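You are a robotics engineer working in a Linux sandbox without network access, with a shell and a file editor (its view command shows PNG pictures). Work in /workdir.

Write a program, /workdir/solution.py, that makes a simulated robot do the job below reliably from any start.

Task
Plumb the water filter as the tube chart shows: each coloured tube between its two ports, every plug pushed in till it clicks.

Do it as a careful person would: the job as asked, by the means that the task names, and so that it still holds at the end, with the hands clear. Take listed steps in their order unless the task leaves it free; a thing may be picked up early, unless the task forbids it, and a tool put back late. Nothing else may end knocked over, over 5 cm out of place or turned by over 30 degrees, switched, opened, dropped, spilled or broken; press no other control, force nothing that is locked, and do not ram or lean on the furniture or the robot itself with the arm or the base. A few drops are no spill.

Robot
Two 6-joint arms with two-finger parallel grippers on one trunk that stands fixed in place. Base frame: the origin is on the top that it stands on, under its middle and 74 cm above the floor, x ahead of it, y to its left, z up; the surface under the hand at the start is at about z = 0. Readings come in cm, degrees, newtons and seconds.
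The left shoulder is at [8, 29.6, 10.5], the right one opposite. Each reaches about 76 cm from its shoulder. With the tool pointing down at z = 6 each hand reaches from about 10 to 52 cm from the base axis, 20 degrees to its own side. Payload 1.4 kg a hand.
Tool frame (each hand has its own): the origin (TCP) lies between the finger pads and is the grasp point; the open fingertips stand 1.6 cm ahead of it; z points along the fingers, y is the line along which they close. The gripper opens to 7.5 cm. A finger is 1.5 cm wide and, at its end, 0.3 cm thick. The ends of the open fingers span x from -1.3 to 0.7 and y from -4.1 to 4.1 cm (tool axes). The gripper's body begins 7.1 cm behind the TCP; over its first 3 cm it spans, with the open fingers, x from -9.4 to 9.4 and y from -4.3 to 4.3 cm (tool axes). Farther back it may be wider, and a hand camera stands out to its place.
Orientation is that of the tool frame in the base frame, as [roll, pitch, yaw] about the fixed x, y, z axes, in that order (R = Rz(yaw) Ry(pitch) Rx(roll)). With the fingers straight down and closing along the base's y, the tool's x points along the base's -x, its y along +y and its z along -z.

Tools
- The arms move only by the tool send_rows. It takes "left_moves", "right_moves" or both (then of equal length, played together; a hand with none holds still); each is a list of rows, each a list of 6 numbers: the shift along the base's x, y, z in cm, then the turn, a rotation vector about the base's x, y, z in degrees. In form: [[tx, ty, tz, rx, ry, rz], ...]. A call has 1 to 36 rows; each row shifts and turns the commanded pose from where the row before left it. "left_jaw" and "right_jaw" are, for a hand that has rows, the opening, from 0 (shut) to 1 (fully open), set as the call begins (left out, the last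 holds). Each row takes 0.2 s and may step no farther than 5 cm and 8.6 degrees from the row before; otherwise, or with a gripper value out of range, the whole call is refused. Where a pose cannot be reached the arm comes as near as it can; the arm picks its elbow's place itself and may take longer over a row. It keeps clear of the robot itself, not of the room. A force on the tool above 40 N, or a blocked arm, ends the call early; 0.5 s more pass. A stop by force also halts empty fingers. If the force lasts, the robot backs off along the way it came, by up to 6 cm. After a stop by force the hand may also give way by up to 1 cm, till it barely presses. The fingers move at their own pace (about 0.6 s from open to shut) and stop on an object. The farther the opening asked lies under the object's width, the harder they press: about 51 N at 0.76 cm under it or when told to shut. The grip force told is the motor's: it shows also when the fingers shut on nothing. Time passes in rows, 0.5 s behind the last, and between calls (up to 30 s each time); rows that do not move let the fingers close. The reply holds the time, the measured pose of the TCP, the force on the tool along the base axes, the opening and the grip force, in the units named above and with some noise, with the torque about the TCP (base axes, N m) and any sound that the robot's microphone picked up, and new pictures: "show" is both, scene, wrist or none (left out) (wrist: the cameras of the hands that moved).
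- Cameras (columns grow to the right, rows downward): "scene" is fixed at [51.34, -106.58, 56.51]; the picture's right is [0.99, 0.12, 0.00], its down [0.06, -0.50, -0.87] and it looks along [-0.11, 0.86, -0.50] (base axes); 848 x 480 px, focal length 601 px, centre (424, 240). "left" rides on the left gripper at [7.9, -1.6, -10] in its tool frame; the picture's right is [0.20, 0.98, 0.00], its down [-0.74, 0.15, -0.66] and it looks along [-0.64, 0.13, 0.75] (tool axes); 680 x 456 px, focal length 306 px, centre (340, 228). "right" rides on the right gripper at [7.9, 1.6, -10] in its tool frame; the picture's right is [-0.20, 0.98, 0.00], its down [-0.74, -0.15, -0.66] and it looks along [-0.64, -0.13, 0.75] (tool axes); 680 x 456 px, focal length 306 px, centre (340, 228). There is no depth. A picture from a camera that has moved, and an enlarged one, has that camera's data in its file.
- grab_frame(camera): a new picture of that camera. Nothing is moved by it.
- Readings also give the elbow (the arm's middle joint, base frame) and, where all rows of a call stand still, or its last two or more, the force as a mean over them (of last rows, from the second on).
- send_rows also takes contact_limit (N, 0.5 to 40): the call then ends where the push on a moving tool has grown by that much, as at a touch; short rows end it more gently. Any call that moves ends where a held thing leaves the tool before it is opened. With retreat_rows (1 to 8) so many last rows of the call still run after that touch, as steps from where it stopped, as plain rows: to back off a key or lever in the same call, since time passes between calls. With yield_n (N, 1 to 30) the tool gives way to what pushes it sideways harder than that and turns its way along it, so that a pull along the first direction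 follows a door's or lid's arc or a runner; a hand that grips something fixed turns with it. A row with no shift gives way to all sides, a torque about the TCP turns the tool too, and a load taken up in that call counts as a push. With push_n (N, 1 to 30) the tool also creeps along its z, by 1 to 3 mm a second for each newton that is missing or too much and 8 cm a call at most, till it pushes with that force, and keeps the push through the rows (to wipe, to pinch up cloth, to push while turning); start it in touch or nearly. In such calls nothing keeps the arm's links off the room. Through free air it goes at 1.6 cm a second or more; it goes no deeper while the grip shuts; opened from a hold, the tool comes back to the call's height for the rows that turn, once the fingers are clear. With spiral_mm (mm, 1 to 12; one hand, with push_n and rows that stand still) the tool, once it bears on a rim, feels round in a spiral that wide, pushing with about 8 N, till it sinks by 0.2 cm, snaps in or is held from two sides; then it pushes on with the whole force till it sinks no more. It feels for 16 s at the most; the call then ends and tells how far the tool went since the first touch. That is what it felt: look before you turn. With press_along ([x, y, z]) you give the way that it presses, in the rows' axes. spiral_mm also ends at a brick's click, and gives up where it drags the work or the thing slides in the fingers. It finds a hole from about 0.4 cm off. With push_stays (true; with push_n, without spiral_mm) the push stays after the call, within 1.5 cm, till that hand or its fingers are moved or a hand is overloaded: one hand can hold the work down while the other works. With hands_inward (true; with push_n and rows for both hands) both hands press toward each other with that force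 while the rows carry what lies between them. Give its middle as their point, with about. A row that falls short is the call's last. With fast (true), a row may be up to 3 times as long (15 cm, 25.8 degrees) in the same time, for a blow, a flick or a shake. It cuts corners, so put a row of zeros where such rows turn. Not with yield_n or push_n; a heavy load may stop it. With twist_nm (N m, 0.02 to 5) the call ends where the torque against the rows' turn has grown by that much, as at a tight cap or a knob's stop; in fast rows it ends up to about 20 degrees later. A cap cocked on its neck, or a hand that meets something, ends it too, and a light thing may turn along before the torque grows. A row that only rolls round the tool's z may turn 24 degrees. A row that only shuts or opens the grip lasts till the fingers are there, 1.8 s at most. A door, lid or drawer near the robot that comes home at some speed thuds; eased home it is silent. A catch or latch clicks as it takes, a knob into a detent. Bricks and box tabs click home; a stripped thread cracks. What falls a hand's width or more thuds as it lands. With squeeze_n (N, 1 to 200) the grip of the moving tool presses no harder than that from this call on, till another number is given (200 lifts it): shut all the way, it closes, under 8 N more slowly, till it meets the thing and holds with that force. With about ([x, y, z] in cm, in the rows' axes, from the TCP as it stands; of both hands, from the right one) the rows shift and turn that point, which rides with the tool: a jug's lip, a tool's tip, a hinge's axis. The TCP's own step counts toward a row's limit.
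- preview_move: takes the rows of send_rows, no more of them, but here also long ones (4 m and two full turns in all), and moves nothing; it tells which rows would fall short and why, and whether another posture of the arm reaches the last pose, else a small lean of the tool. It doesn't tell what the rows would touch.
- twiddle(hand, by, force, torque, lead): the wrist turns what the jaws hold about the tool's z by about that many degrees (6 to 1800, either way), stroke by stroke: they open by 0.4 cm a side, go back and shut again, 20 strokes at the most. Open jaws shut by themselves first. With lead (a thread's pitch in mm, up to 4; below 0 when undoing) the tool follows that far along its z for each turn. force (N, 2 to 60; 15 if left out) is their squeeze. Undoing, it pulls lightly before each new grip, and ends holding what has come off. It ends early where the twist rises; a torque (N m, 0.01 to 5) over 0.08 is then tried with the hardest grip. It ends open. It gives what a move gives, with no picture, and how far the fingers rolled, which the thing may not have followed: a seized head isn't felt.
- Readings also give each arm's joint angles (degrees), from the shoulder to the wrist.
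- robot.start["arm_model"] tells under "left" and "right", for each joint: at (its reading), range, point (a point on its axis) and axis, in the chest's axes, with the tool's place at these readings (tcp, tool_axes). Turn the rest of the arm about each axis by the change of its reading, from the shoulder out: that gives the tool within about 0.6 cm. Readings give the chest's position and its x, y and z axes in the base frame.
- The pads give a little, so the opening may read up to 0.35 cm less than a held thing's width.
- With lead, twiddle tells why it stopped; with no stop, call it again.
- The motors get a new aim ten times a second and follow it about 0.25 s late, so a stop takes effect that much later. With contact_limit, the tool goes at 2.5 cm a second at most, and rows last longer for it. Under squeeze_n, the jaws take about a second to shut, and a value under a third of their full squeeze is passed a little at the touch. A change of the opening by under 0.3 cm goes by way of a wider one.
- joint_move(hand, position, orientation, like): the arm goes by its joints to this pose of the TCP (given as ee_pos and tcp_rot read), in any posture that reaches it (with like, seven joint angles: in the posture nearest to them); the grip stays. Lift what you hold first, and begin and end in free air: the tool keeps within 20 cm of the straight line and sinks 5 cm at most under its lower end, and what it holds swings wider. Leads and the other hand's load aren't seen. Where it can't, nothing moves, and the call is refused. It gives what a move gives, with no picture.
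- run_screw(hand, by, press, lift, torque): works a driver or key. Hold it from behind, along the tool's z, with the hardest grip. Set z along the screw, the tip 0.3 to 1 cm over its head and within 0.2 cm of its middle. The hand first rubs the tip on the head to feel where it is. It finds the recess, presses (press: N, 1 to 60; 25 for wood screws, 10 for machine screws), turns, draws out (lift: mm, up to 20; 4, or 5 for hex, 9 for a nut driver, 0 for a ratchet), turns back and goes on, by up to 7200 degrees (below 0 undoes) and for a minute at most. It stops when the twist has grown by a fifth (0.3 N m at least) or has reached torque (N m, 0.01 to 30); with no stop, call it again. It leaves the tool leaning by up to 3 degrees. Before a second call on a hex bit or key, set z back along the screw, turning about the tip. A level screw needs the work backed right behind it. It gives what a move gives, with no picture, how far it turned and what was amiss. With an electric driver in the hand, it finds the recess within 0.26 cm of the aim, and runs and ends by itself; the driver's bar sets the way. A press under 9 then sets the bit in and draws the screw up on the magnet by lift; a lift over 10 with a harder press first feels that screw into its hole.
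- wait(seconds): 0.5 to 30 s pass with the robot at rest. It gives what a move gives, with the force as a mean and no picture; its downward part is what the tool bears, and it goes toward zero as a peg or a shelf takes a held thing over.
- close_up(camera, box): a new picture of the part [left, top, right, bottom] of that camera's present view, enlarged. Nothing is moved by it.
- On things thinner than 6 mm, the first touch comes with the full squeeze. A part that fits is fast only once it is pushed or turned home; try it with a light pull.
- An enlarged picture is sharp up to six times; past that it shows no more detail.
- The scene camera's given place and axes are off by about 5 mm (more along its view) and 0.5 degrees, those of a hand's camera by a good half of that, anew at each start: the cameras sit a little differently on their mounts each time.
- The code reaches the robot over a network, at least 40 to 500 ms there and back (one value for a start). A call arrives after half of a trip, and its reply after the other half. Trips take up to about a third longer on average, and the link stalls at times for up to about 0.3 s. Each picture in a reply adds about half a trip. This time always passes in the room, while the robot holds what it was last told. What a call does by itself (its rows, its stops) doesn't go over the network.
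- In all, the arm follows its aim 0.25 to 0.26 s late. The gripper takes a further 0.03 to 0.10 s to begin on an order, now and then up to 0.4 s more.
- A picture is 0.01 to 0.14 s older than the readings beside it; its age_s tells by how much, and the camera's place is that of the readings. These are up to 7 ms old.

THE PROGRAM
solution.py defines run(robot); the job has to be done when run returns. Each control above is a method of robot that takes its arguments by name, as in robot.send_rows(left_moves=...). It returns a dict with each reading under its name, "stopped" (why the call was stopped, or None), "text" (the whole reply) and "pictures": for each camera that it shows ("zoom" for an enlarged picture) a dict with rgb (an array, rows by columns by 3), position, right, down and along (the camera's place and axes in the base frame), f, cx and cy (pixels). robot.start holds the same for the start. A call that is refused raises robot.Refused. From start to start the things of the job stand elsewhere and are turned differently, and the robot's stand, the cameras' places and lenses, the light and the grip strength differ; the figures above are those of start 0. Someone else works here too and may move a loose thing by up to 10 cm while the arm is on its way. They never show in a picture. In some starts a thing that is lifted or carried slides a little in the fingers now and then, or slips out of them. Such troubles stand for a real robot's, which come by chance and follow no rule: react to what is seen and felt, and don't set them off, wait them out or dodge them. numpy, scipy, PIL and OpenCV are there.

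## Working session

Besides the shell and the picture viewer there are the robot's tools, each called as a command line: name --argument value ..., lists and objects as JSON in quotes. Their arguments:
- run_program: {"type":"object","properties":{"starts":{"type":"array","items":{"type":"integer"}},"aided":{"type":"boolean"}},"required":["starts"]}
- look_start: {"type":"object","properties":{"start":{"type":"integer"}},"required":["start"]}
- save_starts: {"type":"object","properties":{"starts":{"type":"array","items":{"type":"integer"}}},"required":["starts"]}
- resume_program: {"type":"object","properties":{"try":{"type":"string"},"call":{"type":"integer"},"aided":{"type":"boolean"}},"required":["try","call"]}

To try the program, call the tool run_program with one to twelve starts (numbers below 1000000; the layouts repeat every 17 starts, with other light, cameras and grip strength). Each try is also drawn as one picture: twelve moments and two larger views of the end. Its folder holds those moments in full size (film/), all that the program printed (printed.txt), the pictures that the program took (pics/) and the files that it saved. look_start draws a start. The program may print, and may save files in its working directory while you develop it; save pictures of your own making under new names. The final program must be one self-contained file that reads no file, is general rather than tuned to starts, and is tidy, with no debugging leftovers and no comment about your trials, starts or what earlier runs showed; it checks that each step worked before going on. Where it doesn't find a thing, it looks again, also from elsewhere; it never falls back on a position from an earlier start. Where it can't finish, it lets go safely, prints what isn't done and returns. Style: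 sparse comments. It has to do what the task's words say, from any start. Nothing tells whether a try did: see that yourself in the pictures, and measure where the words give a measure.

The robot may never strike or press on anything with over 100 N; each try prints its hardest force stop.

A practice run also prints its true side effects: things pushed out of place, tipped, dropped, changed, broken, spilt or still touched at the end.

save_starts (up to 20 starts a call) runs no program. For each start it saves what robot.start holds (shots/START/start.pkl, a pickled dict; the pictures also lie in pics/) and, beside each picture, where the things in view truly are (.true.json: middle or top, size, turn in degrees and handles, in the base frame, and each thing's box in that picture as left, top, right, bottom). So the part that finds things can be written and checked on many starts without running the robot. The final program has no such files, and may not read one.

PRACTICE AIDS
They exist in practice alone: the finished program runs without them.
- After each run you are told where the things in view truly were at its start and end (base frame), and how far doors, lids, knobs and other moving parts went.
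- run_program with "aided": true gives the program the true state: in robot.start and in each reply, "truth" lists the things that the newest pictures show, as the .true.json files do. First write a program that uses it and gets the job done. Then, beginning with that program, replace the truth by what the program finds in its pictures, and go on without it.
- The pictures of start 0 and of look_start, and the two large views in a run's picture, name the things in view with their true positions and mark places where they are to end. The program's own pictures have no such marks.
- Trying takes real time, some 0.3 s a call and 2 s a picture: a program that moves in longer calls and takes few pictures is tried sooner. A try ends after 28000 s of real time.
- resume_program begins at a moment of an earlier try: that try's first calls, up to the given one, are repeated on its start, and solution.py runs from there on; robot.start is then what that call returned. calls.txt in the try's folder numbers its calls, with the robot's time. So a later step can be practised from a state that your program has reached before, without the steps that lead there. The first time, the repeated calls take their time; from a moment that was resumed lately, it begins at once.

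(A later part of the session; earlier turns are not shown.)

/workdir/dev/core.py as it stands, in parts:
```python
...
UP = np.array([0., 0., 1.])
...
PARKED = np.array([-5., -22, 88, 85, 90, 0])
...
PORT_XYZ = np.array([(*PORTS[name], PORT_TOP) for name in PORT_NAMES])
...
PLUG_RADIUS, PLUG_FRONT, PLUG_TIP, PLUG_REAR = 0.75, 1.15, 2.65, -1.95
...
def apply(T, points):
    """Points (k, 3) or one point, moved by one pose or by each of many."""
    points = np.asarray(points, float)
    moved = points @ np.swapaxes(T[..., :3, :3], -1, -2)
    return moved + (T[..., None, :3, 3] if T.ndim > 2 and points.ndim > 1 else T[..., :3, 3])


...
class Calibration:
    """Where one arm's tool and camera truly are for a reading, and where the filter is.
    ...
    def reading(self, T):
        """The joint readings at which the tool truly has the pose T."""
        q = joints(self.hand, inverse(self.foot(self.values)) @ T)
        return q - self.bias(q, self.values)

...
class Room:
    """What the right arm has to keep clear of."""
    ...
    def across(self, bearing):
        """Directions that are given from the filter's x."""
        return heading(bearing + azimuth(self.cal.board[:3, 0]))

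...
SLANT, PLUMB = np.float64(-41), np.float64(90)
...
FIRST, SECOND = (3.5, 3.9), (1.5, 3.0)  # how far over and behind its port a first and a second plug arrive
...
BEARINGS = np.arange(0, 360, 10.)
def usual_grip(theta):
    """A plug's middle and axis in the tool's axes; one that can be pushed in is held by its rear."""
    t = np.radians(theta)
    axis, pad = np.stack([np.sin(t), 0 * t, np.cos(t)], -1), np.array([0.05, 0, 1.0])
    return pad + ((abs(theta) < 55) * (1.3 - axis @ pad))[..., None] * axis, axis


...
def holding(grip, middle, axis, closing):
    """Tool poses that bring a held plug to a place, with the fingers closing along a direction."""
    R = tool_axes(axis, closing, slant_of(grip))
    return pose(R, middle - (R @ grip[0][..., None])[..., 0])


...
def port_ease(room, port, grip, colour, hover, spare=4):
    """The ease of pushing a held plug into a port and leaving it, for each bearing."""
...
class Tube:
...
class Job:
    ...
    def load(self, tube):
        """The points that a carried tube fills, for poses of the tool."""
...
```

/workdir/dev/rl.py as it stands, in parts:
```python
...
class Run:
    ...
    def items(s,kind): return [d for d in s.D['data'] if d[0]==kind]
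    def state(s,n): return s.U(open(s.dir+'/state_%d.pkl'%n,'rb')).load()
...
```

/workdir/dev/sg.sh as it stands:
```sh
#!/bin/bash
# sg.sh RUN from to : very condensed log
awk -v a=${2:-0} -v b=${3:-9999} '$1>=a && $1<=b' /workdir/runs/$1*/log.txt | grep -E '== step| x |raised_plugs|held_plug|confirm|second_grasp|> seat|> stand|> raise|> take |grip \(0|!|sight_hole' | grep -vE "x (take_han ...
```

```bash
cd /workdir/dev; export OMP_NUM_THREADS=1 OPENBLAS_NUM_THREADS=1; sec(){ awk -v c="$2" '/== step/{on=($0 ~ "step " c " \\[\\(")} on' <(W=150 ./sg.sh 027_start$1) | grep -vE 'sight_hole \(|> seat|> stand'; }; for a in "35 green" "36 green" "42 green" "48 green" "38 green" "38 orange" "38 black" "36 blue"; do echo "--- $a"; sec $a; done
```

```text
--- 35 green
301 == step green [(8)]
305 < raised_plugs = (([42.9 -35.97 4.82] [0.12 -0.16 -0.98] 0.51) ([46.95 -36.62 5.42] [-0.07 -0.18 -0.98] 0.41)) [40.7, -36.0, 4.6]t10 [43.6, -39.8,
307 < raised_plugs = (([42.91 -35.99 4.83] [0.12 -0.16 -0.98] 0.52) ([46.96 -36.61 5.46] [-0.07 -0.18 -0.98] 0.41)) [40.7, -36.0, 4.6]t10 [43.6, -39.8
307 second_grasp (-0.60 -40.00 50.00 330.00)
307 > raise_plug
309 confirm ([42.96 -35.93 4.83] [0.12 -0.16 -0.98] [0.52]) | [40.7, -36.0, 4.6]t10 [43.6, -39.8, 6.9]t0
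311 < grip (0.15) = 0.55 
316 == step green [(8)]
320 < raised_plugs = (([41.53 -41.81 6.05] [0.18 0.09 -0.98] 0.36)) [39.2, -41.5, 5.6]t24 [43.6, -39.8, 6.9]t0 
322 < raised_plugs = (([41.47 -41.4 5.77] [0.05 -0.39 -0.92] 0.54)) [39.2, -41.5, 5.6]t24 [43.6, -39.8, 6.9]t0 
322 second_grasp (0.41 -45.00 40.00 330.00)
324 confirm ([41.56 -41.47 5.8 ] [0.05 -0.39 -0.92] [0.7]) | [39.2, -41.5, 5.6]t24 [43.6, -39.8, 6.9]t0
327 < grip (0.00) = 1.31 
332 < held_plug = (([-0.37 -0.03 1.25] [-0.71 0. 0.7 ]) 1.28) from [-0.38 0. 1.38] th -44.8 -> -45.4 [27.7, -32.7, 10.3]t1 [43.6, -39.7, 6.9]t1 
364 < held_plug = (([-0.37 -0.03 1.25] [-0.71 -0.01 0.7 ]) 1.29) from [-0.37 -0.03 1.25] th -45.4 -> -45.4 [25.5, -30.2, 10.8]t1 
370 ! ['heard: snap'] F [1.2, 2.2, 19.6] at [28.03, -28.71, 7.7]
--- 36 green
248 == step green [(8)]
252 < raised_plugs = (([38.86 -33.54 4.9 ] [0.12 -0.15 -0.98] 0.61)) [39.0, -34.5, 4.6]t11 [41.7, -37.9, 6.9]t0 
252 second_grasp (-0.57 -40.00 60.00 330.00)
252 > raise_plug
254 confirm ([38.94 -33.49 4.9 ] [0.12 -0.15 -0.98] [0.5]) | [39.0, -34.5, 4.6]t11 [41.7, -37.9, 6.9]t0
258 < grip (0.15) = 0.56 
263 == step green [(8)]
267 < raised_plugs = (([37.59 -35.96 8.27] [-0.13 -0.31 -0.94] 0.87)) [37.5, -36.8, 8.1]t18 [41.7, -37.9, 6.9]t0 
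267 second_grasp (1.13 -45.00 20.00 330.00)
269 confirm ([37.62 -36. 8.27] [-0.13 -0.31 -0.94] [0.71]) | [37.5, -36.8, 8.1]t18 [41.7, -37.9, 6.9]t0
272 < grip (0.00) = 1.35 
277 < held_plug = (([-0.22 0.09 1.28] [-0.67 0.01 0.74]) 1.30) from [-0.37 -0. 1.4 ] th -44.9 -> -42.2 [24.8, -32.2, 10.2]t2 [41.6, -37.9, 6.9]t1 
282 ! ['heard: snap'] F [2.2, 2.2, 19.9] at [24.15, -29.15, 7.53]
--- 42 green
245 == step green [(8)]
249 < raised_plugs = (([43.08 -36.37 5.03] [0.14 -0.14 -0.98] 0.64)) [43.4, -36.4, 4.7]t10 [46.2, -39.6, 6.9]t0 
249 second_grasp (0.19 -40.00 60.00 330.00)
249 > raise_plug
251 confirm ([43.16 -36.45 5.05] [0.14 -0.14 -0.98] [0.52]) | [43.4, -36.4, 4.7]t10 [46.2, -39.6, 6.9]t0
254 < grip (0.15) = 0.53 
259 == step green [(8)]
263 < raised_plugs = (([41.57 -38.36 8.31] [-0.12 -0.32 -0.94] 0.66)) [41.8, -38.4, 8.0]t18 [46.2, -39.6, 6.9]t0 
263 second_grasp (1.42 -45.00 20.00 320.00)
265 confirm ([41.62 -38.46 8.32] [-0.12 -0.32 -0.94] [0.71]) | [41.8, -38.4, 8.0]t18 [46.2, -39.6, 6.9]t0
268 < grip (0.00) = 1.33 
273 < held_plug = (([-0.17 -0.11 1.24] [-0.68 -0.01 0.73]) 1.21) from [-0.31 0. 1.24] th -44.9 -> -42.8 [28.7, -35.0, 10.2]t2 [46.1, -39.6, 6.9]t1 
278 ! ['heard: snap'] F [-0.6, 0.0, 21.4] at [28.59, -32.18, 7.88]
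--- 48 green
313 == step green [(8)]
317 < raised_plugs = (([35.49 -34.83 5.24] [0.13 -0.14 -0.98] 0.55) ([39.17 -36.51 7.22] [-0.01 -0.2 -0.98] 0.39)) [36.8, -35.2, 4.7]t10 [39.7, -38.7,
319 < raised_plugs = (([35.5 -35.01 4.91] [0.07 -0.08 -0.99] 0.50) ([39.17 -36.52 7.48] [-0.01 -0.2 -0.98] 0.39)) [36.8, -35.2, 4.7]t10 [39.7, -38.7, 
321 < raised_plugs = (([35.53 -34.88 5.26] [0.14 -0.14 -0.98] 0.74)) [36.8, -35.2, 4.7]t10 [39.7, -38.7, 6.9]t1 
321 second_grasp (-0.27 -40.00 60.00 330.00)
321 > raise_plug
323 confirm ([35.54 -34.85 5.26] [0.14 -0.14 -0.98] [0.51]) | [36.8, -35.2, 4.7]t10 [39.7, -38.7, 6.9]t1
326 < grip (0.15) = 0.51 
331 == step green [(8)]
335 < raised_plugs = (([35.4 -34.85 5.08] [0.15 -0.13 -0.98] 0.61)) [36.6, -35.1, 4.7]t9 [39.7, -38.7, 6.9]t0 
335 second_grasp (-0.58 -40.00 60.00 330.00)
337 confirm ([35.33 -34.75 5.05] [0.15 -0.13 -0.98] [0.6]) | [36.6, -35.1, 4.7]t9 [39.7, -38.7, 6.9]t0
339 < grip (0.00) = 0.00 
341 == step green [(8)]
345 < raised_plugs = (([35.68 -34.79 5.15] [0.13 -0.14 -0.98] 0.63)) [36.9, -35.2, 4.7]t11 [39.7, -38.7, 6.9]t0 
345 second_grasp (-0.88 -40.00 60.00 330.00)
345 > raise_plug
347 confirm ([35.67 -34.81 5.15] [0.13 -0.14 -0.98] [0.53]) | [36.9, -35.2, 4.7]t11 [39.7, -38.7, 6.9]t0
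349 < grip (0.15) = 0.54 
354 == step green [(8)]
358 < raised_plugs = (([34.59 -37.13 8.43] [-0.07 -0.27 -0.96] 0.80)) [35.7, -37.5, 8.1]t14 [39.7, -38.7, 6.9]t0 
358 second_grasp (1.09 -45.00 30.00 330.00)
360 confirm ([34.6 -37.18 8.44] [-0.07 -0.27 -0.96] [0.71]) | [35.7, -37.5, 8.1]t14 [39.7, -38.7, 6.9]t0
365 < grip (0.00) = 1.32 
370 < held_plug = (([-0.48 -0.07 1.4 ] [-0.67 0. 0.74]) 1.35) from [-0.47 -0. 1.42] th -44.9 -> -42.2 [23.3, -32.4, 10.4]t3 [39.7, -38.7, 6.9]t1 
376 ! ['heard: snap'] F [-1.1, -0.8, 19.1] at [22.5, -30.38, 7.86]
--- 38 green
269 == step green [(3)]
273 < raised_plugs = (([33.82 -32.59 4.88] [-0.16 0.11 -0.98] 0.64)) [30.2, -30.2, 6.9]t0 [34.2, -33.3, 4.5]t8 
273 second_grasp (0.11 -30.00 270.00 320.00)
273 > raise_plug
275 confirm ([33.77 -32.66 4.87] [-0.16 0.11 -0.98] [0.57]) | [30.2, -30.2, 6.9]t0 [34.2, -33.3, 4.5]t8
279 < grip (0.15) = 0.54 
284 == step green [(3)]
288 < raised_plugs = (([33.9 -30.43 8.81] [-0.01 -0.31 -0.95] 0.57)) [30.2, -30.2, 6.9]t0 [34.4, -31.2, 8.1]t14 
290 < raised_plugs = (([33.94 -30.33 7.97] [0.06 0.31 -0.95] 0.60)) [30.2, -30.2, 6.9]t0 [34.4, -31.2, 8.1]t14 
290 second_grasp (0.95 -20.00 190.00 320.00)
292 confirm ([33.88 -30.46 7.91] [0.06 0.31 -0.95] [0.57]) | [30.2, -30.2, 6.9]t0 [34.4, -31.2, 8.1]t14
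295 < grip (0.00) = 1.36 
298 < held_plug = (([-0.15 -0.04 0.79] [-0.41 0.01 0.91]) 1.55) from [-0.12 0. 1.31] th -20.2 -> -24.4 [30.2, -30.3, 6.9]t1 [45.4, -40.3, 10.6]t4 
310 ! ['heard: snap'] F [1.0, 0.5, 18.8] at [46.59, -38.12, 7.21]
--- 38 orange
155 == step orange [(1)]
159 < raised_plugs = (([33.24 -15.27 8.7 ] [-0.11 -0.01 -0.99] 0.77)) [29.8, -16.2, 6.9]t1 [33.9, -15.8, 8.2]t5 
159 second_grasp (2.15 -40.00 280.00 350.00)
161 confirm ([33.19 -15.09 8.7 ] [-0.11 -0.01 -0.99] [0.66]) | [29.8, -16.2, 6.9]t1 [33.9, -15.8, 8.2]t5
164 < grip (0.00) = 1.30 
167 < held_plug = (([-0.51 -0.05 1.65] [-0.6 0. 0.8]) 1.50) from [-0.38 -0. 1.37] th -39.9 -> -37.2 [29.9, -16.3, 6.9]t2 [46.6, -25.3, 9.9]t2 
172 ! ['heard: snap'] F [-0.3, -0.2, 20.8] at [46.5, -23.46, 7.93]
--- 38 black
385 == step black [(4)]
389 < raised_plugs = (([34.04 -37.13 8.39] [-0.1 0.03 -0.99] 0.50) ([35.85 -32.63 8.27] [0.92 -0.39 -0.04] 0.46)) [34.4, -37.8, 8.2]t4 
389 second_grasp (1.92 -40.00 290.00 320.00)
391 confirm ([34. -36.96 8.39] [-0.1 0.03 -0.99] [0.55]) | [34.4, -37.8, 8.2]t4
394 < grip (0.00) = 1.34 
397 < held_plug = (([-0.57 -0.05 1.43] [-0.62 -0.01 0.78]) 1.54) from [-0.46 -0. 1.52] th -40.1 -> -38.6 
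403 ! ['heard: snap'] F [0.6, -1.8, 19.5] at [46.68, -44.75, 7.67]
--- 36 blue
396 == step blue [(5)]
400 < raised_plugs = (([27.28 -41.29 6.22] [-0.12 0.16 -0.98] 0.64)) [24.6, -38.7, 6.9]t1 [27.1, -41.9, 5.9]t9 
400 second_grasp (1.19 -45.00 290.00 290.00)
402 confirm ([27.27 -41.17 6.23] [-0.12 0.16 -0.98] [0.67]) | [24.6, -38.7, 6.9]t1 [27.1, -41.9, 5.9]t9
405 < grip (0.00) = 1.36 
408 < held_plug = (([-0.39 0.09 1.25] [-0.69 -0.01 0.72]) 1.47) from [-0.42 0. 1.35] th -45.2 -> -43.7 [24.6, -38.7, 6.9]t1 [26.2, -44.3, 9.7]t1 
413 ! ['heard: snap'] F [0.9, -1.3, 20.0] at [28.25, -43.38, 7.35]
```

```bash
cd /workdir/dev; export OMP_NUM_THREADS=1 OPENBLAS_NUM_THREADS=1; cat > k2.py <<'E'
# poke statistics per seat call
import re,sys,glob
for name in sys.argv[1:]:
    L=open(glob.glob('/workdir/runs/%s*/log.txt'%name)[0]).read().split('\n'); cur=None
    def out(c):
        if c and (len(c['p'])>2 or '-a' in __import__('os').environ.get('A','')): print(name[-2:],c['h'],'|',' '.join(c['p']),c.get('e',''))
    N=[]
    for l in L:
        m=re.search(r'(\d+) +\d+ +> seat \((\w+) (\d+) ([\d.]+) \(([\d.]+)',l)
        if m: out(cur); cur=dict(h='%s %s p%s b%d %s'%(m[1],m[2],m[3],float(m[4]),'1st' if m[5]=='3.50' else '2nd'),p=[],done=False); N.append(cur)
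        if cur is None: continue
        m=re.search(r'< depth += ([-\d.]+) f ([-\d.]+) s ([-\d.]+)',l)
        if m and not cur['done']:
            cur['p'].append('%s(%s,%s)'%(m[1],m[2],m[3]))
            if float(m[1])>0.8: cur['done']=True
        if 'sight_hole (' in l and cur['p']: cur['p'].append('//'); cur['done']=False
    out(cur); print(name[-2:],'pokes',[len([k for k in c['p'] if k!='//']) for c in N])
E
python3 k2.py 027_start{34,35,36,38,40,41,42,43,48,50} | sed -E 's/0\././g'
```

```text
34 62 blue p6 b270 2nd | .53(-.23,.09) .54(-.18,-.15) .53(-.08,.05) .86(-.51,-.09) 
34 187 black p7 b160 2nd | .52(-.16,-.04) .51(-.25,-.04) 1.16(-.31,.18) 
34 409 orange p10 b180 1st | .41(-.28,-.19) .41(-.21,-.15) 1.13(-.41,.05) 
34 601 red p0 b230 2nd | -.25(-.04,-.24) -.26(-.09,-.17) -.20(-.06,-.25) .32(-.06,-.18) 1.13(-.17,-.19) 
34 pokes [1, 4, 0, 2, 0, 3, 1, 1, 0, 2, 2, 3, 2, 1, 5]
35 165 orange p10 b350 2nd | .25(-.18,.03) .24(-.20,.04) .27(.07,-.03) 1.08(-.28,-.24) 
35 212 yellow p2 b0 1st | .39(-.16,.02) .40(-.27,.06) .37(.03,-.14) 1.01(-.42,-.14) 
35 280 green p8 b330 1st | .20(-.07,.00) .20(-.23,.02) .20(-.17,-.34) 1.02(-.49,-.09) 
35 328 green p3 b330 2nd | .43(-.13,-.17) .40(-.28,.03) .42(.04,-.11) .39(-.08,.07) .39(-.49,.07) .38(-.08,.11) .43(-.42,-.49) // .93(-.39,-.40) 
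35 401 black p7 b320 1st | .17(-.10,-.06) .16(-.32,.21) .21(-.29,-.10) .18(.06,.14) .18(.09,-.41) .98(-.59,-.06) 
35 559 blue p6 b310 1st | .33(-.11,-.06) .36(-.27,.03) .33(.04,.02) 1.04(-.51,-.15) 
35 616 blue p5 b310 2nd | .35(-.21,-.20) .34(-.18,.05) .34(.19,-.22) .35(.10,-.13) .35(-.41,-.09) .31(-.02,.22) .35(-.37,-.01) // .37(-.20,-.04) .34(-.22,.07) .36(-.32,.11) .32(.24,-.16) .33(.18,.08) .36(-.52,-.00) .34(-.27,.45) // .25(-.10,-.60) .22(-.59,.41) .82(-.42,-.47) 
35 pokes [1, 0, 1, 2, 4, 4, 2, 4, 8, 6, 0, 0, 4, 0, 17]
36 pokes [2, 1, 2, 1, 2, 2, 1, 1, 2, 1, 1, 1]
38 40 red p11 b0 1st | .33(-.23,-.07) .33(-.02,.26) 1.05(-.44,-.08) 
38 129 orange p1 b0 1st | .45(-.15,-.06) .42(-.27,.21) .40(-.00,.04) .59(-.44,-.03) 1.08(-.36,-.12) 
38 296 green p8 b320 2nd | .36(-.18,-.09) .39(-.13,.13) 1.06(-.53,-.07) 
38 361 black p4 b330 1st | .44(-.14,-.03) .42(-.25,.17) .42(-.47,.10) .46(-.03,.03) .80(-.43,-.12) 1.97(-.57,-.14) 
38 pokes [3, 1, 5, 1, 1, 2, 1, 3, 6, 1, 1, 1]
40 171 blue p5 b290 1st | .39(-.15,.01) .39(-.45,.07) 1.14(-.34,-.14) 
40 199 blue p6 b290 2nd | .48(-.23,-.07) .52(-.00,.08) .47(-.54,.05) .52(-.22,.11) .51(-.08,-.18) .51(.27,.04) .49(-.60,-.33) // .41(-.15,.34) .40(-.34,-.33) 1.20(-.01,-.26) 
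40 518 orange p10 b190 1st | .21(-.13,.04) .21(-.08,.01) .20(-.34,-.01) .18(-.17,-.19) .19(-.22,.52) .21(.21,-.05) .19(-.43,.33) // .33(.00,.29) .31(-.61,-.00) .29(.12,-.41) .30(-.46,-.25) .70(-.31,.04) 1.85(-.41,.18) 
40 pokes [1, 3, 10, 0, 1, 0, 0, 0, 0, 1, 1, 1, 13, 1, 1, 0]
41 161 blue p5 b280 1st | .39(-.23,.09) .41(-.34,.09) 1.18(-.15,-.16) 
41 323 yellow p2 b180 2nd | .33(-.10,.04) .72(-.25,-.14) 1.83(-.34,.03) 
41 363 orange p10 b180 1st | .24(-.11,.12) .67(-.39,-.15) .23(-.06,.08) .25(-.07,-.20) .23(-.33,.14) .23(.17,.12) 1.01(-.49,-.20) 
41 pokes [1, 1, 3, 1, 1, 2, 1, 3, 7, 1, 1, 2]
42 184 yellow p9 b340 2nd | .27(-.14,-.05) .30(-.29,.13) .30(-.06,.16) .30(-.41,-.17) 1.02(-.09,-.07) 
42 405 blue p6 b300 2nd | .38(-.24,.00) .36(-.14,.12) .40(-.08,-.03) .35(-.48,-.03) 1.11(-.06,-.24) 
42 pokes [1, 1, 1, 1, 1, 5, 1, 1, 1, 1, 1, 5]
43 239 green p8 b180 1st | .35(-.13,-.12) .35(-.38,.01) 1.10(-.02,.02) 
43 428 red p11 b190 1st | .24(-.13,-.23) .23(-.23,-.12) .24(-.14,-.06) 1.00(-.09,-.03) 
43 462 red p0 b230 2nd | .33(-.15,-.27) .48(-.15,-.03) .33(-.25,-.22) .33(-.25,.03) .98(-.07,-.01) // .32(.22,-.20) .73(-.13,.10) 1.70(-.25,.16) 
43 pokes [1, 1, 1, 3, 2, 1, 1, 1, 1, 4, 8]
48 437 black p4 b320 2nd | .40(-.04,.03) .38(-.35,.28) .37(-.41,.22) .92(-.37,-.11) 
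48 508 blue p5 b310 2nd | .31(-.16,.19) .31(-.33,-.02) .33(.01,.11) .84(-.13,-.18) 
48 pokes [0, 1, 0, 1, 2, 1, 1, 1, 1, 1, 1, 4, 1, 4]
50 404 green p3 b320 2nd | .33(-.12,.11) .33(-.30,-.01) .31(.01,-.05) .30(-.26,-.13) .45(-.41,.37) .32(-.57,.02) .30(.17,.19) // .31(.17,-.27) .47(-.23,.11) .47(-.23,.11) .34(-.18,-.26) .30(-.49,-.17) .30(-.13,.60) .32(.46,.02) // .31(-.01,.57) .33(.10,.03) .32(-.32,-.38) .32(-.11,.67) .34(.08,.39) .29(-.67,.38) .31(.06,-.37) 
50 579 black p4 b300 1st | .34(-.13,.06) .64(-.34,.22) .31(-.15,-.04) .44(-.44,.21) .40(-.41,.17) .30(-.30,-.07) .31(.08,.23) // .67(.04,-.17) .67(-.51,-.22) .69(.24,.21) .67(-.40,-.24) 1.08(-.14,.12) 
50 640 black p7 b310 2nd | .32(-.12,.03) .47(-.45,.25) .30(-.40,-.01) .30(-.16,-.03) .34(.11,.10) .31(.03,-.31) 1.07(-.42,.20) 
50 pokes [1, 1, 1, 1, 0, 1, 1, 21, 1, 0, 12, 7, 2, 1]
```

```bash
cd /workdir/dev; export OMP_NUM_THREADS=1 OPENBLAS_NUM_THREADS=1; cat > k3.py <<'E'
# where the holes turned out to be
import re,sys,glob,numpy as np,pickle
rows=[]
for name in sys.argv[1:]:
    L=open(glob.glob('/workdir/runs/%s*/log.txt'%name)[0]).read().split('\n'); c=None; out=[]
    V=lambda s:np.array(s.replace(',',' ').split(),float)
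    for l in L:
        m=re.search(r'(\d+) +\d+ +> seat \((\w+) (\d+) ([\d.]+) \(([\d.]+)',l)
        if m: c=dict(run=name,n=int(m[1]),col=m[2],port=int(m[3]),b=float(m[4]),first=m[5]=='3.50',d=[])
        if c is None: continue
        m=re.search(r'sight_hole .*off \[(.*?)\]',l)
        if m: c['off']=V(m[1]); c['d']=[]
        m=re.search(r'held_plug += \(\(\[(.*?)\] \[(.*?)\]\) ([\d.]+)\) from \[(.*?)\] th ([-\d.]+) -> ([-\d.]+)',l)
        if m: c.update(mid=V(m[1]),ax=V(m[2]),match=float(m[3]),mid0=V(m[4]),th0=float(m[5]),th=float(m[6]))
        m=re.search(r'< depth += ([-\d.]+) f ([-\d.]+) s ([-\d.]+) F \[(.*?)\]',l)
        if m: c['d'].append(np.r_[float(m[1]),float(m[2]),float(m[3]),V(m[4])])
        if 'push_home  = True' in l:
            d=np.array(c['d']); k=np.flatnonzero(d[:,0]>0.8)[0]; c['in']=d[k]; c['pull']=d[-1]; c['rim']=d[0,0] if k else np.nan; rows.append(c); out.append('%s%d%s(%.2f,%.2f|%.2f,%.2f)'%(c['col'][:2],c['port'],"'" if not c['first'] else '',*d[k,1:3],*d[-1,1:3])); c=None
    print(name[-2:],' '.join(out).replace('0.','.'))
pickle.dump(rows,open('k3.pkl','wb'))
E
python3 k3.py 027_start{34,35,36,38,40,41,42,43,48,50}; python3 - <<'E'
import pickle,numpy as np
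np.set_printoptions(precision=2,suppress=True,linewidth=200)
R=pickle.load(open('/workdir/dev/k3.pkl','rb'))
runs=np.array([r['run'] for r in R])
for key in ('in','pull'):
    Y=np.array([r[key][1:3] for r in R]); M=np.array([Y[runs==k].mean(0) for k in runs])
    print(key,'mean',Y.mean(0),'sd',Y.std(0),'within',(Y-M).std(0))
    bs=np.radians([r['b'] for r in R])
    F=dict(first=[r['first'] for r in R],th=[r['th'] for r in R],dth=[r['th']-r['th0'] for r in R],y=[r['mid'][1] for r in R],ay=[r['ax'][1] for r in R],dz=[(r['mid']-r['mid0'])@r['ax'] for r in R],depth=[r['pull'][0] for r in R],cb=np.cos(bs),sb=np.sin(bs),px=[(-8.5,8.5)[r['port']>6] for r in R],side=[np.sign(r['mid'][1]) for r in R])
    for k,v in F.items():
        v=np.array(v,float); vm=v-np.array([v[runs==q].mean() for q in runs])
        print('  ',k,'corr all',[round(np.corrcoef(v,Y[:,j])[0,1],2) for j in (0,1)],'within',[round(np.corrcoef(vm,(Y-M)[:,j])[0,1],2) for j in (0,1)])
E
```

```text
34 bl5(-.47,.05|-.20,.02) bl6'(-.51,-.09|-.26,-.09) bl4(-.34,-.06|-.03,.12) bl7'(-.31,.18|-.11,.24) gr8(-.26,.14|.09,.23) gr3'(-.23,.06|-.08,.18) ye9(-.41,.02|-.08,.10) ye2'(-.47,-.20|-.00,.17) or10(-.41,.05|-.14,.12) or1'(-.45,-.11|-.03,.16) re11(-.28,.13|-.09,.17) re0'(-.17,-.19|.23,.03)
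35 re11(-.28,-.23|-.06,-.18) re0'(-.29,-.03|-.07,-.10) or1(-.24,-.17|-.04,-.17) or10'(-.28,-.24|-.08,-.19) ye2(-.42,-.14|-.24,-.11) ye9'(-.30,-.21|-.12,-.08) gr8(-.49,-.09|-.34,.04) gr3'(-.39,-.40|-.27,-.07) bl7(-.59,-.06|-.37,.09) bl6(-.51,-.15|-.36,.11) bl5'(-.42,-.47|-.27,-.04)
36 re11(-.34,.23|-.15,.31) re0'(-.24,.10|-.06,.20) or1(-.30,.18|-.11,.33) or10'(-.19,.09|-.02,.18) ye2(-.37,.12|-.15,.19) ye9'(-.08,.08|.13,.21) gr8(-.27,.16|-.09,.26) gr3'(-.18,.15|.01,.26) bl7(-.32,.28|-.07,.31) bl4'(-.19,-.05|.01,.06) bl5(-.26,.16|-.04,.26) bl6'(-.11,.08|.16,.07)
38 re11(-.44,-.08|-.14,-.03) re0'(-.33,.03|.03,.05) or1(-.36,-.12|-.17,-.03) or10'(-.25,-.19|-.01,-.16) ye2(-.35,-.13|-.14,-.09) ye9'(-.30,-.08|-.04,-.04) gr3(-.27,-.12|-.07,.00) gr8'(-.53,-.07|-.31,-.01) bl4(-.57,-.14|-.22,-.11) bl7'(-.55,-.10|-.26,-.05) bl5(-.35,-.10|-.03,-.07) bl6'(-.28,-.16|-.03,-.16)
40 bl4(-.28,.02|-.06,-.05) bl5(-.34,-.14|-.07,-.10) bl6'(-.01,-.26|.19,-.15) gr8(-.30,.06|-.00,.01) gr3'(-.38,-.11|-.22,-.26) ye9(-.35,.03|-.22,-.12) ye2'(-.31,-.02|-.18,-.29) or10(-.41,.18|-.17,-.16) or1'(-.29,.06|-.14,-.17) re0(-.26,.01|-.15,-.22)
41 bl4(-.21,-.04|-.03,-.17) bl7'(-.22,.06|.05,-.01) bl5(-.15,-.16|.10,-.08) bl6'(-.30,-.13|-.13,-.04) gr3(-.23,.02|-.03,-.19) gr8'(-.50,-.11|-.27,-.21) ye9(-.24,.03|.01,-.11) ye2'(-.34,.03|-.07,-.40) or10(-.49,-.20|-.34,-.29) or1'(-.22,.06|-.08,-.36) re11(-.21,-.15|-.02,-.30) re0'(-.24,.01|-.13,-.41)
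42 re11(-.27,-.04|.07,-.06) re0'(-.24,-.04|-.05,-.05) or1(-.14,-.07|.06,-.06) or10'(-.12,-.08|.10,-.07) ye2(-.18,-.09|.06,-.06) ye9'(-.09,-.07|.17,-.07) gr8(-.29,-.11|-.02,-.10) gr3'(-.23,-.10|-.01,-.06) bl7(-.32,-.04|.03,-.05) bl4'(-.22,-.05|.04,-.02) bl5(-.16,-.15|.08,-.06) bl6'(-.06,-.24|.13,-.19)
43 bl6(-.07,.07|.17,-.03) bl5'(-.12,.04|.30,.04) bl4(-.10,.08|.20,.03) gr8(-.02,.02|.21,-.01) gr3'(-.23,.12|.14,-.10) ye9(-.15,.05|.24,.02) ye2'(-.05,.01|.17,.07) or10(.03,.02|.18,.03) or1'(.01,.05|.21,.15) re11(-.09,-.03|.12,.01) re0'(.12,.16|.12,.16)
48 re11(-.25,-.08|-.06,-.01) re0'(-.36,-.14|.06,-.07) or1(-.22,-.13|-.04,-.03) or10'(-.20,-.12|.15,-.14) ye2(-.28,-.11|-.09,-.10) ye9'(-.21,-.08|.00,-.11) gr8(-.18,-.06|-.04,-.06) gr3'(-.26,-.06|.01,-.28) bl7(-.35,-.11|-.00,-.12) bl4'(-.37,-.11|-.12,-.23) bl6(-.39,.04|-.17,-.02) bl5'(-.13,-.18|.06,-.30)
50 re11(-.33,.17|-.11,.14) re0'(-.07,.04|.18,.05) or1(-.19,.08|-.02,.07) or10'(-.21,.09|.17,.08) ye2(-.31,.18|-.04,.14) gr8(-.16,.18|.10,.20) gr3'(-.24,.20|-.03,.16) bl4(-.14,.12|.07,.02) bl7'(-.42,.20|-.20,.21) bl5(-.35,.28|.14,.11) bl6'(-.29,.25|.00,.24)
in mean [-0.27 -0.02] sd [0.13 0.14] within [0.1  0.09]
   first corr all [np.float64(-0.14), np.float64(0.15)] within [np.float64(-0.19), np.float64(0.22)]
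   th corr all [np.float64(-0.17), np.float64(-0.19)] within [np.float64(-0.04), np.float64(-0.17)]
   dth corr all [np.float64(0.13), np.float64(-0.2)] within [np.float64(0.28), np.float64(-0.17)]
   y corr all [np.float64(0.24), np.float64(0.57)] within [np.float64(0.16), np.float64(0.2)]
   ay corr all [np.float64(0.07), np.float64(0.19)] within [np.float64(0.11), np.float64(0.1)]
   dz corr all [np.float64(0.03), np.float64(-0.04)] within [np.float64(0.06), np.float64(-0.01)]
   depth corr all [np.float64(-0.23), np.float64(-0.28)] within [np.float64(-0.06), np.float64(-0.12)]
   cb corr all [np.float64(-0.11), np.float64(-0.18)] within [np.float64(0.05), np.float64(-0.2)]
   sb corr all [np.float64(0.01), np.float64(0.09)] within [np.float64(-0.01), np.float64(0.2)]
   px corr all [np.float64(-0.1), np.float64(0.11)] within [np.float64(-0.11), np.float64(0.21)]
   side corr all [np.float64(0.39), np.float64(0.61)] within [np.float64(0.02), np.float64(0.09)]
pull mean [-0.03 -0.02] sd [0.14 0.16] within [0.1  0.09]
   first corr all [np.float64(-0.13), np.float64(0.12)] within [np.float64(-0.18), np.float64(0.23)]
   th corr all [np.float64(0.04), np.float64(0.02)] within [np.float64(0.18), np.float64(-0.05)]
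   dth corr all [np.float64(0.17), np.float64(-0.09)] within [np.float64(0.39), np.float64(-0.21)]
   y corr all [np.float64(0.25), np.float64(0.73)] within [np.float64(0.14), np.float64(0.41)]
   ay corr all [np.float64(0.14), np.float64(0.34)] within [np.float64(0.15), np.float64(0.34)]
   dz corr all [np.float64(0.14), np.float64(-0.01)] within [np.float64(0.13), np.float64(-0.08)]
   depth corr all [np.float64(-0.29), np.float64(-0.32)] within [np.float64(-0.11), np.float64(-0.15)]
   cb corr all [np.float64(-0.14), np.float64(0.14)] within [np.float64(-0.02), np.float64(0.01)]
   sb corr all [np.float64(-0.03), np.float64(-0.02)] within [np.float64(-0.06), np.float64(0.06)]
   px corr all [np.float64(-0.07), np.float64(0.11)] within [np.float64(-0.07), np.float64(0.2)]
   side corr all [np.float64(0.37), np.float64(0.59)] within [np.float64(0.02), np.float64(0.03)]
```

```bash
cd /workdir/dev; export OMP_NUM_THREADS=1 OPENBLAS_NUM_THREADS=1; python3 - <<'E'
import pickle,numpy as np
np.set_printoptions(precision=3,suppress=True,linewidth=200)
R=pickle.load(open('/workdir/dev/k3.pkl','rb'))
runs=np.array([r['run'] for r in R]); D=(runs[:,None]==np.unique(runs)).astype(float)
g=lambda f:np.array([f(r) for r in R],float)
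def fit(y,**F):
    for nm,B in (('global',np.ones((len(R),1))),('per-run',D)):
        X=np.c_[np.array(list(F.values())).T.reshape(len(R),-1),B]; c=np.linalg.lstsq(X,y,rcond=None)[0]
        print('  ',nm,dict(zip(F,np.round(c,3).tolist())),'sd %.3f'%(y-X@c).std(), c[len(F):])
for key in ('pull','in'):
    f=g(lambda r:r[key][1]); s=g(lambda r:r[key][2]); print(key)
    fit(s); fit(s,y=g(lambda r:r['mid'][1]),ay=g(lambda r:r['ax'][1]),first=g(lambda r:r['first']))
    fw=lambda r:np.array([r['ax'][2],0,-r['ax'][0]])
    fit(f); fit(f,dth=g(lambda r:r['th']-r['th0']),df=g(lambda r:(r['mid']-r['mid0'])@fw(r)),dz=g(lambda r:(r['mid']-r['mid0'])@r['ax']),first=g(lambda r:r['first']),th=g(lambda r:r['th']+41))
for k in np.unique(runs): print(k,g(lambda r:r['mid'][1])[runs==k].mean().round(3),g(lambda r:r['ax'][1])[runs==k].mean().round(3),g(lambda r:r['pull'][2])[runs==k].mean().round(3), g(lambda r:r['pull'][0])[runs==k].mean().round(2), g(lambda r:r['pull'][1])[runs==k].mean().round(2),g(lambda r:(r['mid']-r['mid0'])@fw(r))[runs==k].mean().round(2))
E
cat ../parts/p2_calibration.py | sed -n 1,140p
```

```text
pull
   global {} sd 0.158 [-0.017]
   per-run {} sd 0.086 [ 0.121 -0.064  0.22  -0.058 -0.151 -0.214 -0.071  0.034 -0.123  0.129]
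class View:
    """A picture, with the pose of its camera."""

    def __init__(self, picture, camera, q=None, gap=None):
        self.rgb = picture['rgb']
        self.f, self.centre = picture['f'], np.array([picture['cx'], picture['cy']])
        self.size = np.array(self.rgb.shape[1::-1])
        self.camera, self.q, self.gap = camera, q, gap
        self.hidden = np.zeros(self.rgb.shape[:2], np.uint8)
        self.depth = None  # how far off the known things are that each pixel shows

    def project(self, points, camera=None):
        local = apply(inverse(self.camera if camera is None else camera), points)
        return self.centre + self.f * local[..., :2] / np.maximum(local[..., 2:], 1e-2)

    def ray(self, uv):
        d = (np.asarray(uv, float) - self.centre) / self.f
        return unit(np.concatenate([d, np.ones_like(d[..., :1])], -1) @ self.camera[:3, :3].T)

    def sample(self, image, uv, outside=np.nan):
        """Values of an image of this view at the pixels uv (rows, columns, 2)."""
        uv = np.clip(uv, -1e4, 1e4).astype(np.float32) - 0.5
        return cv2.remap(image, uv[..., 0], uv[..., 1], cv2.INTER_LINEAR, borderValue=(outside,) * 4)

    def sample_at(self, image, points):
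        """The like at points in space; nan where they lie behind a known thing."""
        uv = self.project(points)
        values = self.sample(image, uv)
        if self.depth is not None:
            values[self.sample(self.depth, uv, 999) < norm(points - self.camera[:3, 3])] = np.nan
        return values

    def sees(self, points):
        uv = np.floor(np.clip(self.project(points), -1e4, 1e4)).astype(int)
        inside = ((uv >= 1) & (uv < self.size - 1)).all(-1)
        uv = np.clip(uv, 0, self.size - 1)
        return inside & (self.hidden[uv[..., 1], uv[..., 0]] == 0)

    def hide(self, points, pad=0):
        """Marks the convex hull of these points as out of sight."""
        local = apply(inverse(self.camera), points)
        if (local[:, 2] > 1).sum() > 2:
            hull = cv2.convexHull(np.clip(self.project(points[local[:, 2] > 1]), -2e4, 2e4).astype(np.int32))
            cv2.fillConvexPoly(self.hidden, hull, 1)
            if pad >= 1:
                cv2.polylines(self.hidden, [hull], True, 1, int(2 * pad))

    def on_level(self, uv, height):
        ray, eye = self.ray(uv), self.camera[:3, 3]
        return eye + ray * (height - eye[2]) / ray[..., 2:]

    def pixels(self):
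        """The picture in floats, nan where it is hidden."""
        image = self.rgb.astype(np.float32)
        image[self.hidden > 0] = np.nan
        return image


def disc(inner, outer, step):
    n = int(1 / step) + 1
    r = np.hypot(*np.mgrid[-n:n + 1, -n:n + 1]) * step
    k = np.clip((outer - r) / step + 0.5, 0, 1) * (np.clip((r - inner) / step + 0.5, 0, 1) if inner else 1)
    return (k / k.sum()).astype(np.float32)


def port_likeness(grey, step):
    """How much each place of a top view looks like a dark hole in an even collar; and the contrast."""
    known, grey = np.isfinite(grey).astype(np.float32), np.nan_to_num(grey)

    def stats(kernel):
        mean = cv2.filter2D(grey, -1, kernel)
        return mean, np.sqrt(np.maximum(cv2.filter2D(grey * grey, -1, kernel) - mean ** 2, 0))

    collar, collar_spread = stats(disc(0.42, 0.8, step))
    contrast = collar - cv2.filter2D(grey, -1, disc(0, 0.3, step))
    score = contrast / (collar_spread + 0.5 * stats(disc(0, 0.22, step))[1] + 0.06 * collar + 1)
    return score * (cv2.filter2D(known, -1, disc(0, 0.8, step)) > 0.999), contrast


def port_candidates(view, frame, half):
    step = 0.08
    x, y = np.meshgrid(np.arange(-half[0], half[0], step), np.arange(-half[1], half[1], step), indexing='ij')
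    points = apply(frame, np.stack([x, y, np.full_like(x, PORT_TOP)], -1))
    score = port_likeness(view.sample(view.pixels().mean(2), view.project(points)), step)[0]
    peaks = np.argwhere((score == cv2.dilate(score, np.ones((13, 13)))) & (score > 1.0))
    peaks = peaks[np.argsort(-score[tuple(peaks.T)])[:24]]
    return points[tuple(peaks.T)], score[tuple(peaks.T)]


def locate_ports(view, ports, reach):
    """Indices and pixels of the ports that are seen within `reach` of where they should be."""
    step, grey = 0.025, view.pixels().mean(2)
    m = int(reach / step)
    n = m + 42
    x, y = np.mgrid[-n:n + 1, -n:n + 1] * step
    found, pixels = [], []
    for i in np.flatnonzero(view.sees(ports)):
        if angle(view.camera[:3, 3] - ports[i], UP) > 62:
            continue
        patch = view.sample(grey, view.project(ports[i] + np.stack([x, y, 0 * x], -1)))
        score, contrast = (a[n - m:n + m + 1, n - m:n + m + 1] for a in port_likeness(patch, step))
        if score.max() < 1.2:
            continue
        a, b = np.unravel_index((contrast * (score > 0.6 * score.max())).argmax(), score.shape)
        if 0 < a < 2 * m and 0 < b < 2 * m:
            offset = [peak_offset(contrast[a - 1:a + 2, b]) + a - m, peak_offset(contrast[a, b - 1:b + 2]) + b - m, 0]
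            found.append(i)
            pixels.append(view.project(ports[i] + step * np.array(offset)))
    return np.array(found, int), np.array(pixels).reshape(-1, 2)


def peak_offset(three):
    a, b, c = three
    return np.clip(0.5 * (a - c) / np.minimum(a - 2 * b + c, -1e-9), -1, 1)


def resect(view, points, pixels, shift, tilt):
    """The camera pose that shows points at pixels, near the view's own; and each point's error."""
    weight = 0.2 / np.repeat([shift, tilt], 3)

    def errors(v):
        return np.r_[(view.project(points, view.camera @ nudge(v)) - pixels).ravel() * 306 / view.f, v * weight]

    fit = least_squares(errors, np.zeros(6), loss='soft_l1', f_scale=0.5)
    return view.camera @ nudge(fit.x), norm(fit.fun[:-6].reshape(-1, 2))


def find_board(view, near=None):
    """The filter's pose as this view shows it, with the ports seen and their pixels; or None."""
    frame, half = (flat_pose(38, -22, 0), (34, 40)) if near is None else (near, (24, 32))
    points, score = port_candidates(view, frame, half)
    if len(points) < 4:
        return None
    seen, model = points[:, 0] + 1j * points[:, 1], PORT_XYZ[:, 0] + 1j * PORT_XYZ[:, 1]
    a, b, i, j = grid(*map(np.arange, (len(seen), len(seen), 12, 12)))
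    a, b, i, j = (k[(a < b) & (i != j) & (b < 12)] for k in (a, b, i, j))
    scale = (seen[a] - seen[b]) / (model[i] - model[j])
    keep = (abs(abs(scale) - 1) < 0.15) & (scale.real > 0) & (abs(model[i] - model[j]) > 6)
    scale, origin = scale[keep], (seen[a] - scale * model[i])[keep]
    miss = abs((origin[:, None] + scale[:, None] * model)[:, :, None] - seen)Traceback (most recent call last):
  File "<stdin>", line 12, in <module>
TypeError: fit() got multiple values for argument 'y'
```

```bash
cd /workdir/dev; export OMP_NUM_THREADS=1 OPENBLAS_NUM_THREADS=1; cat > k4.py <<'E'
import pickle,numpy as np
np.set_printoptions(precision=2,suppress=True,linewidth=200)
R=pickle.load(open('/workdir/dev/k3.pkl','rb'))
runs=np.array([r['run'] for r in R]); D=(runs[:,None]==np.unique(runs)).astype(float)
g=lambda f:np.array([f(r) for r in R],float)
def fit(Y,**F):
    for nm,B in (('global',np.ones((len(R),1))),('per-run',D)):
        X=np.c_[np.array(list(F.values())).T.reshape(len(R),-1),B]; c=np.linalg.lstsq(X,Y,rcond=None)[0]
        print('  ',nm,dict(zip(F,np.round(c,3).tolist())),'sd %.3f'%(Y-X@c).std(), c[len(F):])
fw=lambda r:np.array([r['ax'][2],0,-r['ax'][0]])
for key in ('pull',):
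    f=g(lambda r:r[key][1]); s=g(lambda r:r[key][2]); print(key)
    fit(s); fit(s,y=g(lambda r:r['mid'][1]),ay=g(lambda r:r['ax'][1]),first=g(lambda r:r['first']),Fy=g(lambda r:r['pull'][4]))
    fit(f); fit(f,dth=g(lambda r:r['th']-r['th0']),df=g(lambda r:(r['mid']-r['mid0'])@fw(r)),dz=g(lambda r:(r['mid']-r['mid0'])@r['ax']),first=g(lambda r:r['first']),th=g(lambda r:r['th']+41),dep=g(lambda r:r['pull'][0]-1.4))
for k in np.unique(runs): print(k,'y ay s depth f df',*[g(h)[runs==k].mean().round(3) for h in (lambda r:r['mid'][1],lambda r:r['ax'][1],lambda r:r['pull'][2],lambda r:r['pull'][0],lambda r:r['pull'][1],lambda r:(r['mid']-r['mid0'])@fw(r))])
E
python3 k4.py
```

```text
pull
   global {} sd 0.158 [-0.02]
   per-run {} sd 0.086 [ 0.12 -0.06  0.22 -0.06 -0.15 -0.21 -0.07  0.03 -0.12  0.13]
   global {'y': 1.521, 'ay': 2.294, 'first': 0.016, 'Fy': 0.026} sd 0.100 [0.01]
   per-run {'y': 1.507, 'ay': 1.259, 'first': 0.025, 'Fy': 0.018} sd 0.074 [ 0.15 -0.07  0.06 -0.02 -0.05 -0.05  0.08 -0.06 -0.02  0.02]
   global {} sd 0.143 [-0.03]
   per-run {} sd 0.102 [-0.06 -0.2  -0.03 -0.12 -0.1  -0.08  0.06  0.19 -0.02  0.02]
   global {'dth': 0.014, 'df': 0.503, 'dz': 0.028, 'first': 0.05, 'th': 0.004, 'dep': -0.233} sd 0.115 [-0.02]
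   per-run {'dth': 0.024, 'df': 0.167, 'dz': 0.036, 'first': 0.009, 'th': 0.004, 'dep': -0.103} sd 0.090 [-0.07 -0.18 -0.05 -0.09 -0.07 -0.07  0.05  0.17 -0.    0.04]
027_start34 y ay s depth f df -0.037 0.002 0.121 1.346 -0.058 -0.096
027_start35 y ay s depth f df -0.021 -0.003 -0.064 1.439 -0.202 -0.243
027_start36 y ay s depth f df 0.094 0.004 0.22 1.312 -0.032 -0.056
027_start38 y ay s depth f df -0.038 0.004 -0.058 1.413 -0.116 -0.205
027_start40 y ay s depth f df -0.073 0.001 -0.151 1.479 -0.102 -0.09
027_start41 y ay s depth f df -0.106 -0.007 -0.214 1.398 -0.078 -0.068
027_start42 y ay s depth f df -0.108 0.001 -0.071 1.373 0.055 -0.036
027_start43 y ay s depth f df 0.062 -0.001 0.034 1.276 0.187 0.065
027_start48 y ay s depth f df -0.068 0.004 -0.123 1.385 -0.02 -0.163
027_start50 y ay s depth f df 0.07 0.007 0.129 1.335 0.024 -0.025
```

```bash
cd /workdir/dev; export OMP_NUM_THREADS=1 OPENBLAS_NUM_THREADS=1; cat g8.py; cat > k5.py <<'E'
from rl import *
import re
def room_of(R,n=None):
    fs=sorted(int(re.findall(r'(\d+)\.pkl',f)[0]) for f in glob.glob(R.dir+'/state_*.pkl')); S=R.state(n or fs[0])
    cal=Calibration.__new__(Calibration); vars(cal).update(S['cal']); room=Room(cal,PARKED); vars(room).update(S['room']); 
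    tubes=[]
    for d in S['tubes']: t=Tube(d['colour'],d['ports']); vars(t).update(d); tubes.append(t)
    return room,tubes,S
if __name__=='__main__':
  for s in sys.argv[1:]:
    R=Run('027_start'+s); room,tubes,S=room_of(R); room.tubes={}
    print(s,room.cal.values[19:],[t.colour for t in tubes])
    for p in (2,9,3,8,4,7):
        port=apply(room.cal.board,PORT_XYZ[p]); g=usual_grip(SLANT)
        r=port_ease(room,port,g,'x',FIRST); seated=holding(g,port+PLUG_FRONT*UP,-UP,room.across(BEARINGS)); q=room.cal.reading(seated)
        k=[34,35,0,1]; k2=[16,17,18,19]
        print('  p%d'%p,' '.join('%d:%.1f'%(b,x) for b,x in zip(BEARINGS,r) if x>-2),'| q350',q[35],'q170',q[17])
E
python3 k5.py 35 36 42 50 | cut -c1-330
```

```text
from g3 import *
import time
for s in (list(map(int,sys.argv[1:])) or sorted(W)):
    room,L=world(s); cal=room.cal; out=''; tot=0; ts=[]
    for c,ports in CH.items(): t=Tube(c,np.array(ports)); t.length=L[c]; ts.append(t)
    t0=time.process_time(); ts=plumbing_order(room,ts); t0=time.process_time()-t0
    for t in ts:
        c,ports=t.colour,list(t.ports); ln=L[c]; plan=first_ports(room,c,np.array(ports),ln)
        if not plan: out+=' | %s NONE'%c[:3]
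        else:
            side=max(plan,key=plan.get); r,p,b=plan[side]; tot+=r
            seat=apply(cal.board,PORT_XYZ[p])+PLUG_FRONT*UP; away=side*room.across(b); rest=rest_places(room,seat,away)
            ends=end_ease(room,apply(cal.board,PORT_XYZ[sum(ports)-p]),c); g=second_grasp(room,c,seat,(rest[-1],leaning(seat,rest[-1])),ln,ends)
            out+=' | %s %.1f p%d b%d %s %.1f %d b%d K%.1f'%(c[:3],r,p,wrap(b),''.join('CL'[int(k[2]<7)] for k in rest),g[0],g[1],wrap(g[3]),detour_rating(room,c,seat,away,ln,ends))
        a,b=apply(room.cal.board,PORT_XYZ[ports])+1.15*UP; room.tubes[c]=arch_rods(a,b,-UP,ln); room.plugged|=set(ports)
    print(s,'%.0fs'%t0,'%.1f'%tot,out,flush=True)
35 [ 39.17 -27.5   -8.97] ['red', 'orange', 'yellow', 'green', 'black', 'blue']
  p2 0:0.6 230:0.6 240:0.9 250:0.9 340:0.9 350:0.9 | q350 [-16.84  -6.64 137.03  53.79  49.47  91.12] q170 [ 35.84  36.4   84.55  99.89 112.26 -30.43]
  p9 210:0.7 220:0.5 330:0.4 340:1.0 | q350 [-23.51  32.69  88.62  68.79  49.73  82.26] q170 [ 15.05  64.78  32.57 114.32 123.12 -50.37]
  p3 220:0.6 230:0.8 240:0.2 320:-0.0 330:0.8 340:0.0 | q350 [-33.91   2.23 129.25  67.41  51.45  68.81] q170 [ 27.17  26.11 100.44  91.08 117.12 -38.28]
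  p8 200:0.9 210:0.4 320:0.8 330:1.0 | q350 [-34.01  41.5   74.62  82.85  51.48  68.68] q170 [  5.74  50.99  58.06  96.77 126.87 -60.67]
  p4 210:0.7 220:0.7 230:-0.6 310:0.4 320:0.7 330:0.5 | q350 [-45.82  11.32 119.88  76.49  55.2   54.55] q170 [ 17.67  18.62 110.67  83.82 121.92 -47.64]
  p7 190:0.9 200:0.7 310:0.7 320:1.1 | q350 [-41.55  52.23  56.19  96.3   53.67  59.49] q170 [ -2.63  45.38  67.68  86.65 129.42 -70.68]
36 [ 33.74 -25.79  -2.96] ['red', 'orange', 'yellow', 'green', 'black', 'blue']
  p2 0:0.6 230:0.5 240:0.7 250:0.4 260:0.2 330:-0.7 340:0.3 350:0.7 | q350 [-19.55 -15.07 142.97  58.58  51.77  79.73] q170 [ 45.5   26.81  99.63  90.56 111.95 -26.91]
  p9 200:0.7 210:0.9 220:0.5 330:0.8 340:1.0 350:0.6 | q350 [-22.54  25.02  99.45  64.39  52.18  75.84] q170 [ 21.36  45.57  67.52  93.53 124.89 -49.71]
  p3 230:0.2 240:-0.1 320:0.1 330:0.2 | q350 [-38.79  -2.64 133.97  70.16  56.52  55.92] q170 [ 35.91  16.44 113.97  83.38 117.52 -35.37]
  p8 190:0.8 200:1.0 210:0.4 310:0.5 320:1.1 330:1.0 340:0.5 | q350 [-33.67  34.61  85.16  77.9   54.79  61.92] q170 [ 10.82  37.18  81.17  81.55 129.1  -61.44]
  p4 210:0.2 220:-0.0 300:-0.0 310:0.2 | q350 [-50.45   8.13 123.54  76.85  61.47  43.26] q170 [ 24.74   8.33 123.37  76.98 123.32 -46.18]
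  p7 180:0.8 190:1.1 200:0.6 310:1.1 320:1.0 | q350 [-41.31  45.07  67.96  89.89  57.48  53.06] q170 [  1.31  32.81  87.72  72.17 131.82 -73.01]
42 [ 37.72 -28.82  -0.92] ['red', 'orange', 'yellow', 'green', 'black', 'blue']
  p2 0:0.5 210:0.5 220:0.8 230:1.0 240:0.8 320:-0.6 330:0.9 340:0.9 350:0.7 | q350 [-23.98  -0.89 131.62  60.46  50.26  73.1 ] q170 [ 37.53  26.75  99.63  86.8  115.16 -34.  ]
  p9 200:1.0 210:0.8 320:0.2 330:0.8 340:0.8 | q350 [-23.67  36.86  80.88  72.9   50.2   73.48] q170 [ 16.63  51.25  57.    93.65 125.23 -55.35]
  p3 200:0.7 210:0.9 220:0.9 310:0.6 320:0.9 330:0.7 340:-0.1 | q350 [-38.28   9.57 121.07  71.02  54.5   55.93] q170 [ 26.73  17.86 111.7   78.66 120.81 -44.48]
  p8 190:1.1 200:0.8 310:0.6 320:1.1 330:0.7 | q350 [-33.18  48.51  61.14  88.2   52.7   61.82] q170 [  6.49  43.81  69.59  81.18 128.59 -67.37]
  p4 180:0.6 190:0.8 200:1.0 210:0.7 290:-0.2 300:1.1 310:0.9 320:0.7 | q350 [-47.51  19.16 109.25  78.7   58.42  45.94] q170 [ 15.19  11.38 119.16  70.7  125.78 -57.  ]
  p7 180:1.0 190:0.9 310:1.1 320:0.8 | q350 [-39.79  67.41  25.68 109.17  55.09  54.23] q170 [ -2.28  40.61  74.64  72.13 130.42 -78.53]
50 [ 33.96 -28.72   4.68] ['red', 'orange', 'yellow', 'green', 'black', 'blue']
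  p2 220:0.6 230:0.3 240:0.1 310:-1.0 320:0.2 330:0.4 340:0.6 | q350 [-29.49  -2.64 133.24  67.61  52.7   60.07] q170 [ 43.48  17.58 111.86  82.23 114.1  -33.27]
  p9 190:0.8 200:1.1 210:0.7 320:0.7 330:0.8 340:0.6 | q350 [-23.92  33.48  86.08  74.27  50.94  66.69] q170 [ 20.15  39.32  77.03  82.55 125.08 -57.3 ]
  p3 200:0.6 210:0.3 220:0.1 290:-0.8 300:0.3 310:0.4 320:0.6 | q350 [-42.79   9.47 121.27  75.57  58.22  45.52] q170 [ 30.72   8.43 122.58  74.72 120.66 -45.72]
  p8 180:0.9 190:1.1 200:0.6 310:1.0 320:1.1 330:0.5 | q350 [-33.28  45.89  65.63  88.84  54.1   55.73] q170 [  8.85  33.75  85.53  71.17 128.44 -70.95]
  p4 170:0.5 180:0.7 190:0.8 200:0.4 210:-0.8 280:0.3 290:0.6 300:0.8 310:0.6 | q350 [-50.69  19.93 108.17  81.92  62.22  37.74] q170 [ 16.78   1.64 128.98  66.21 126.25 -61.24]
  p7 170:0.8 180:1.1 190:0.7 300:0.8 310:1.1 320:0.5 | q350 [-39.57  63.13  33.95 107.05  56.73  48.87] q170 [ -0.77  31.61  88.57  62.13 129.95 -83.4 ]
```

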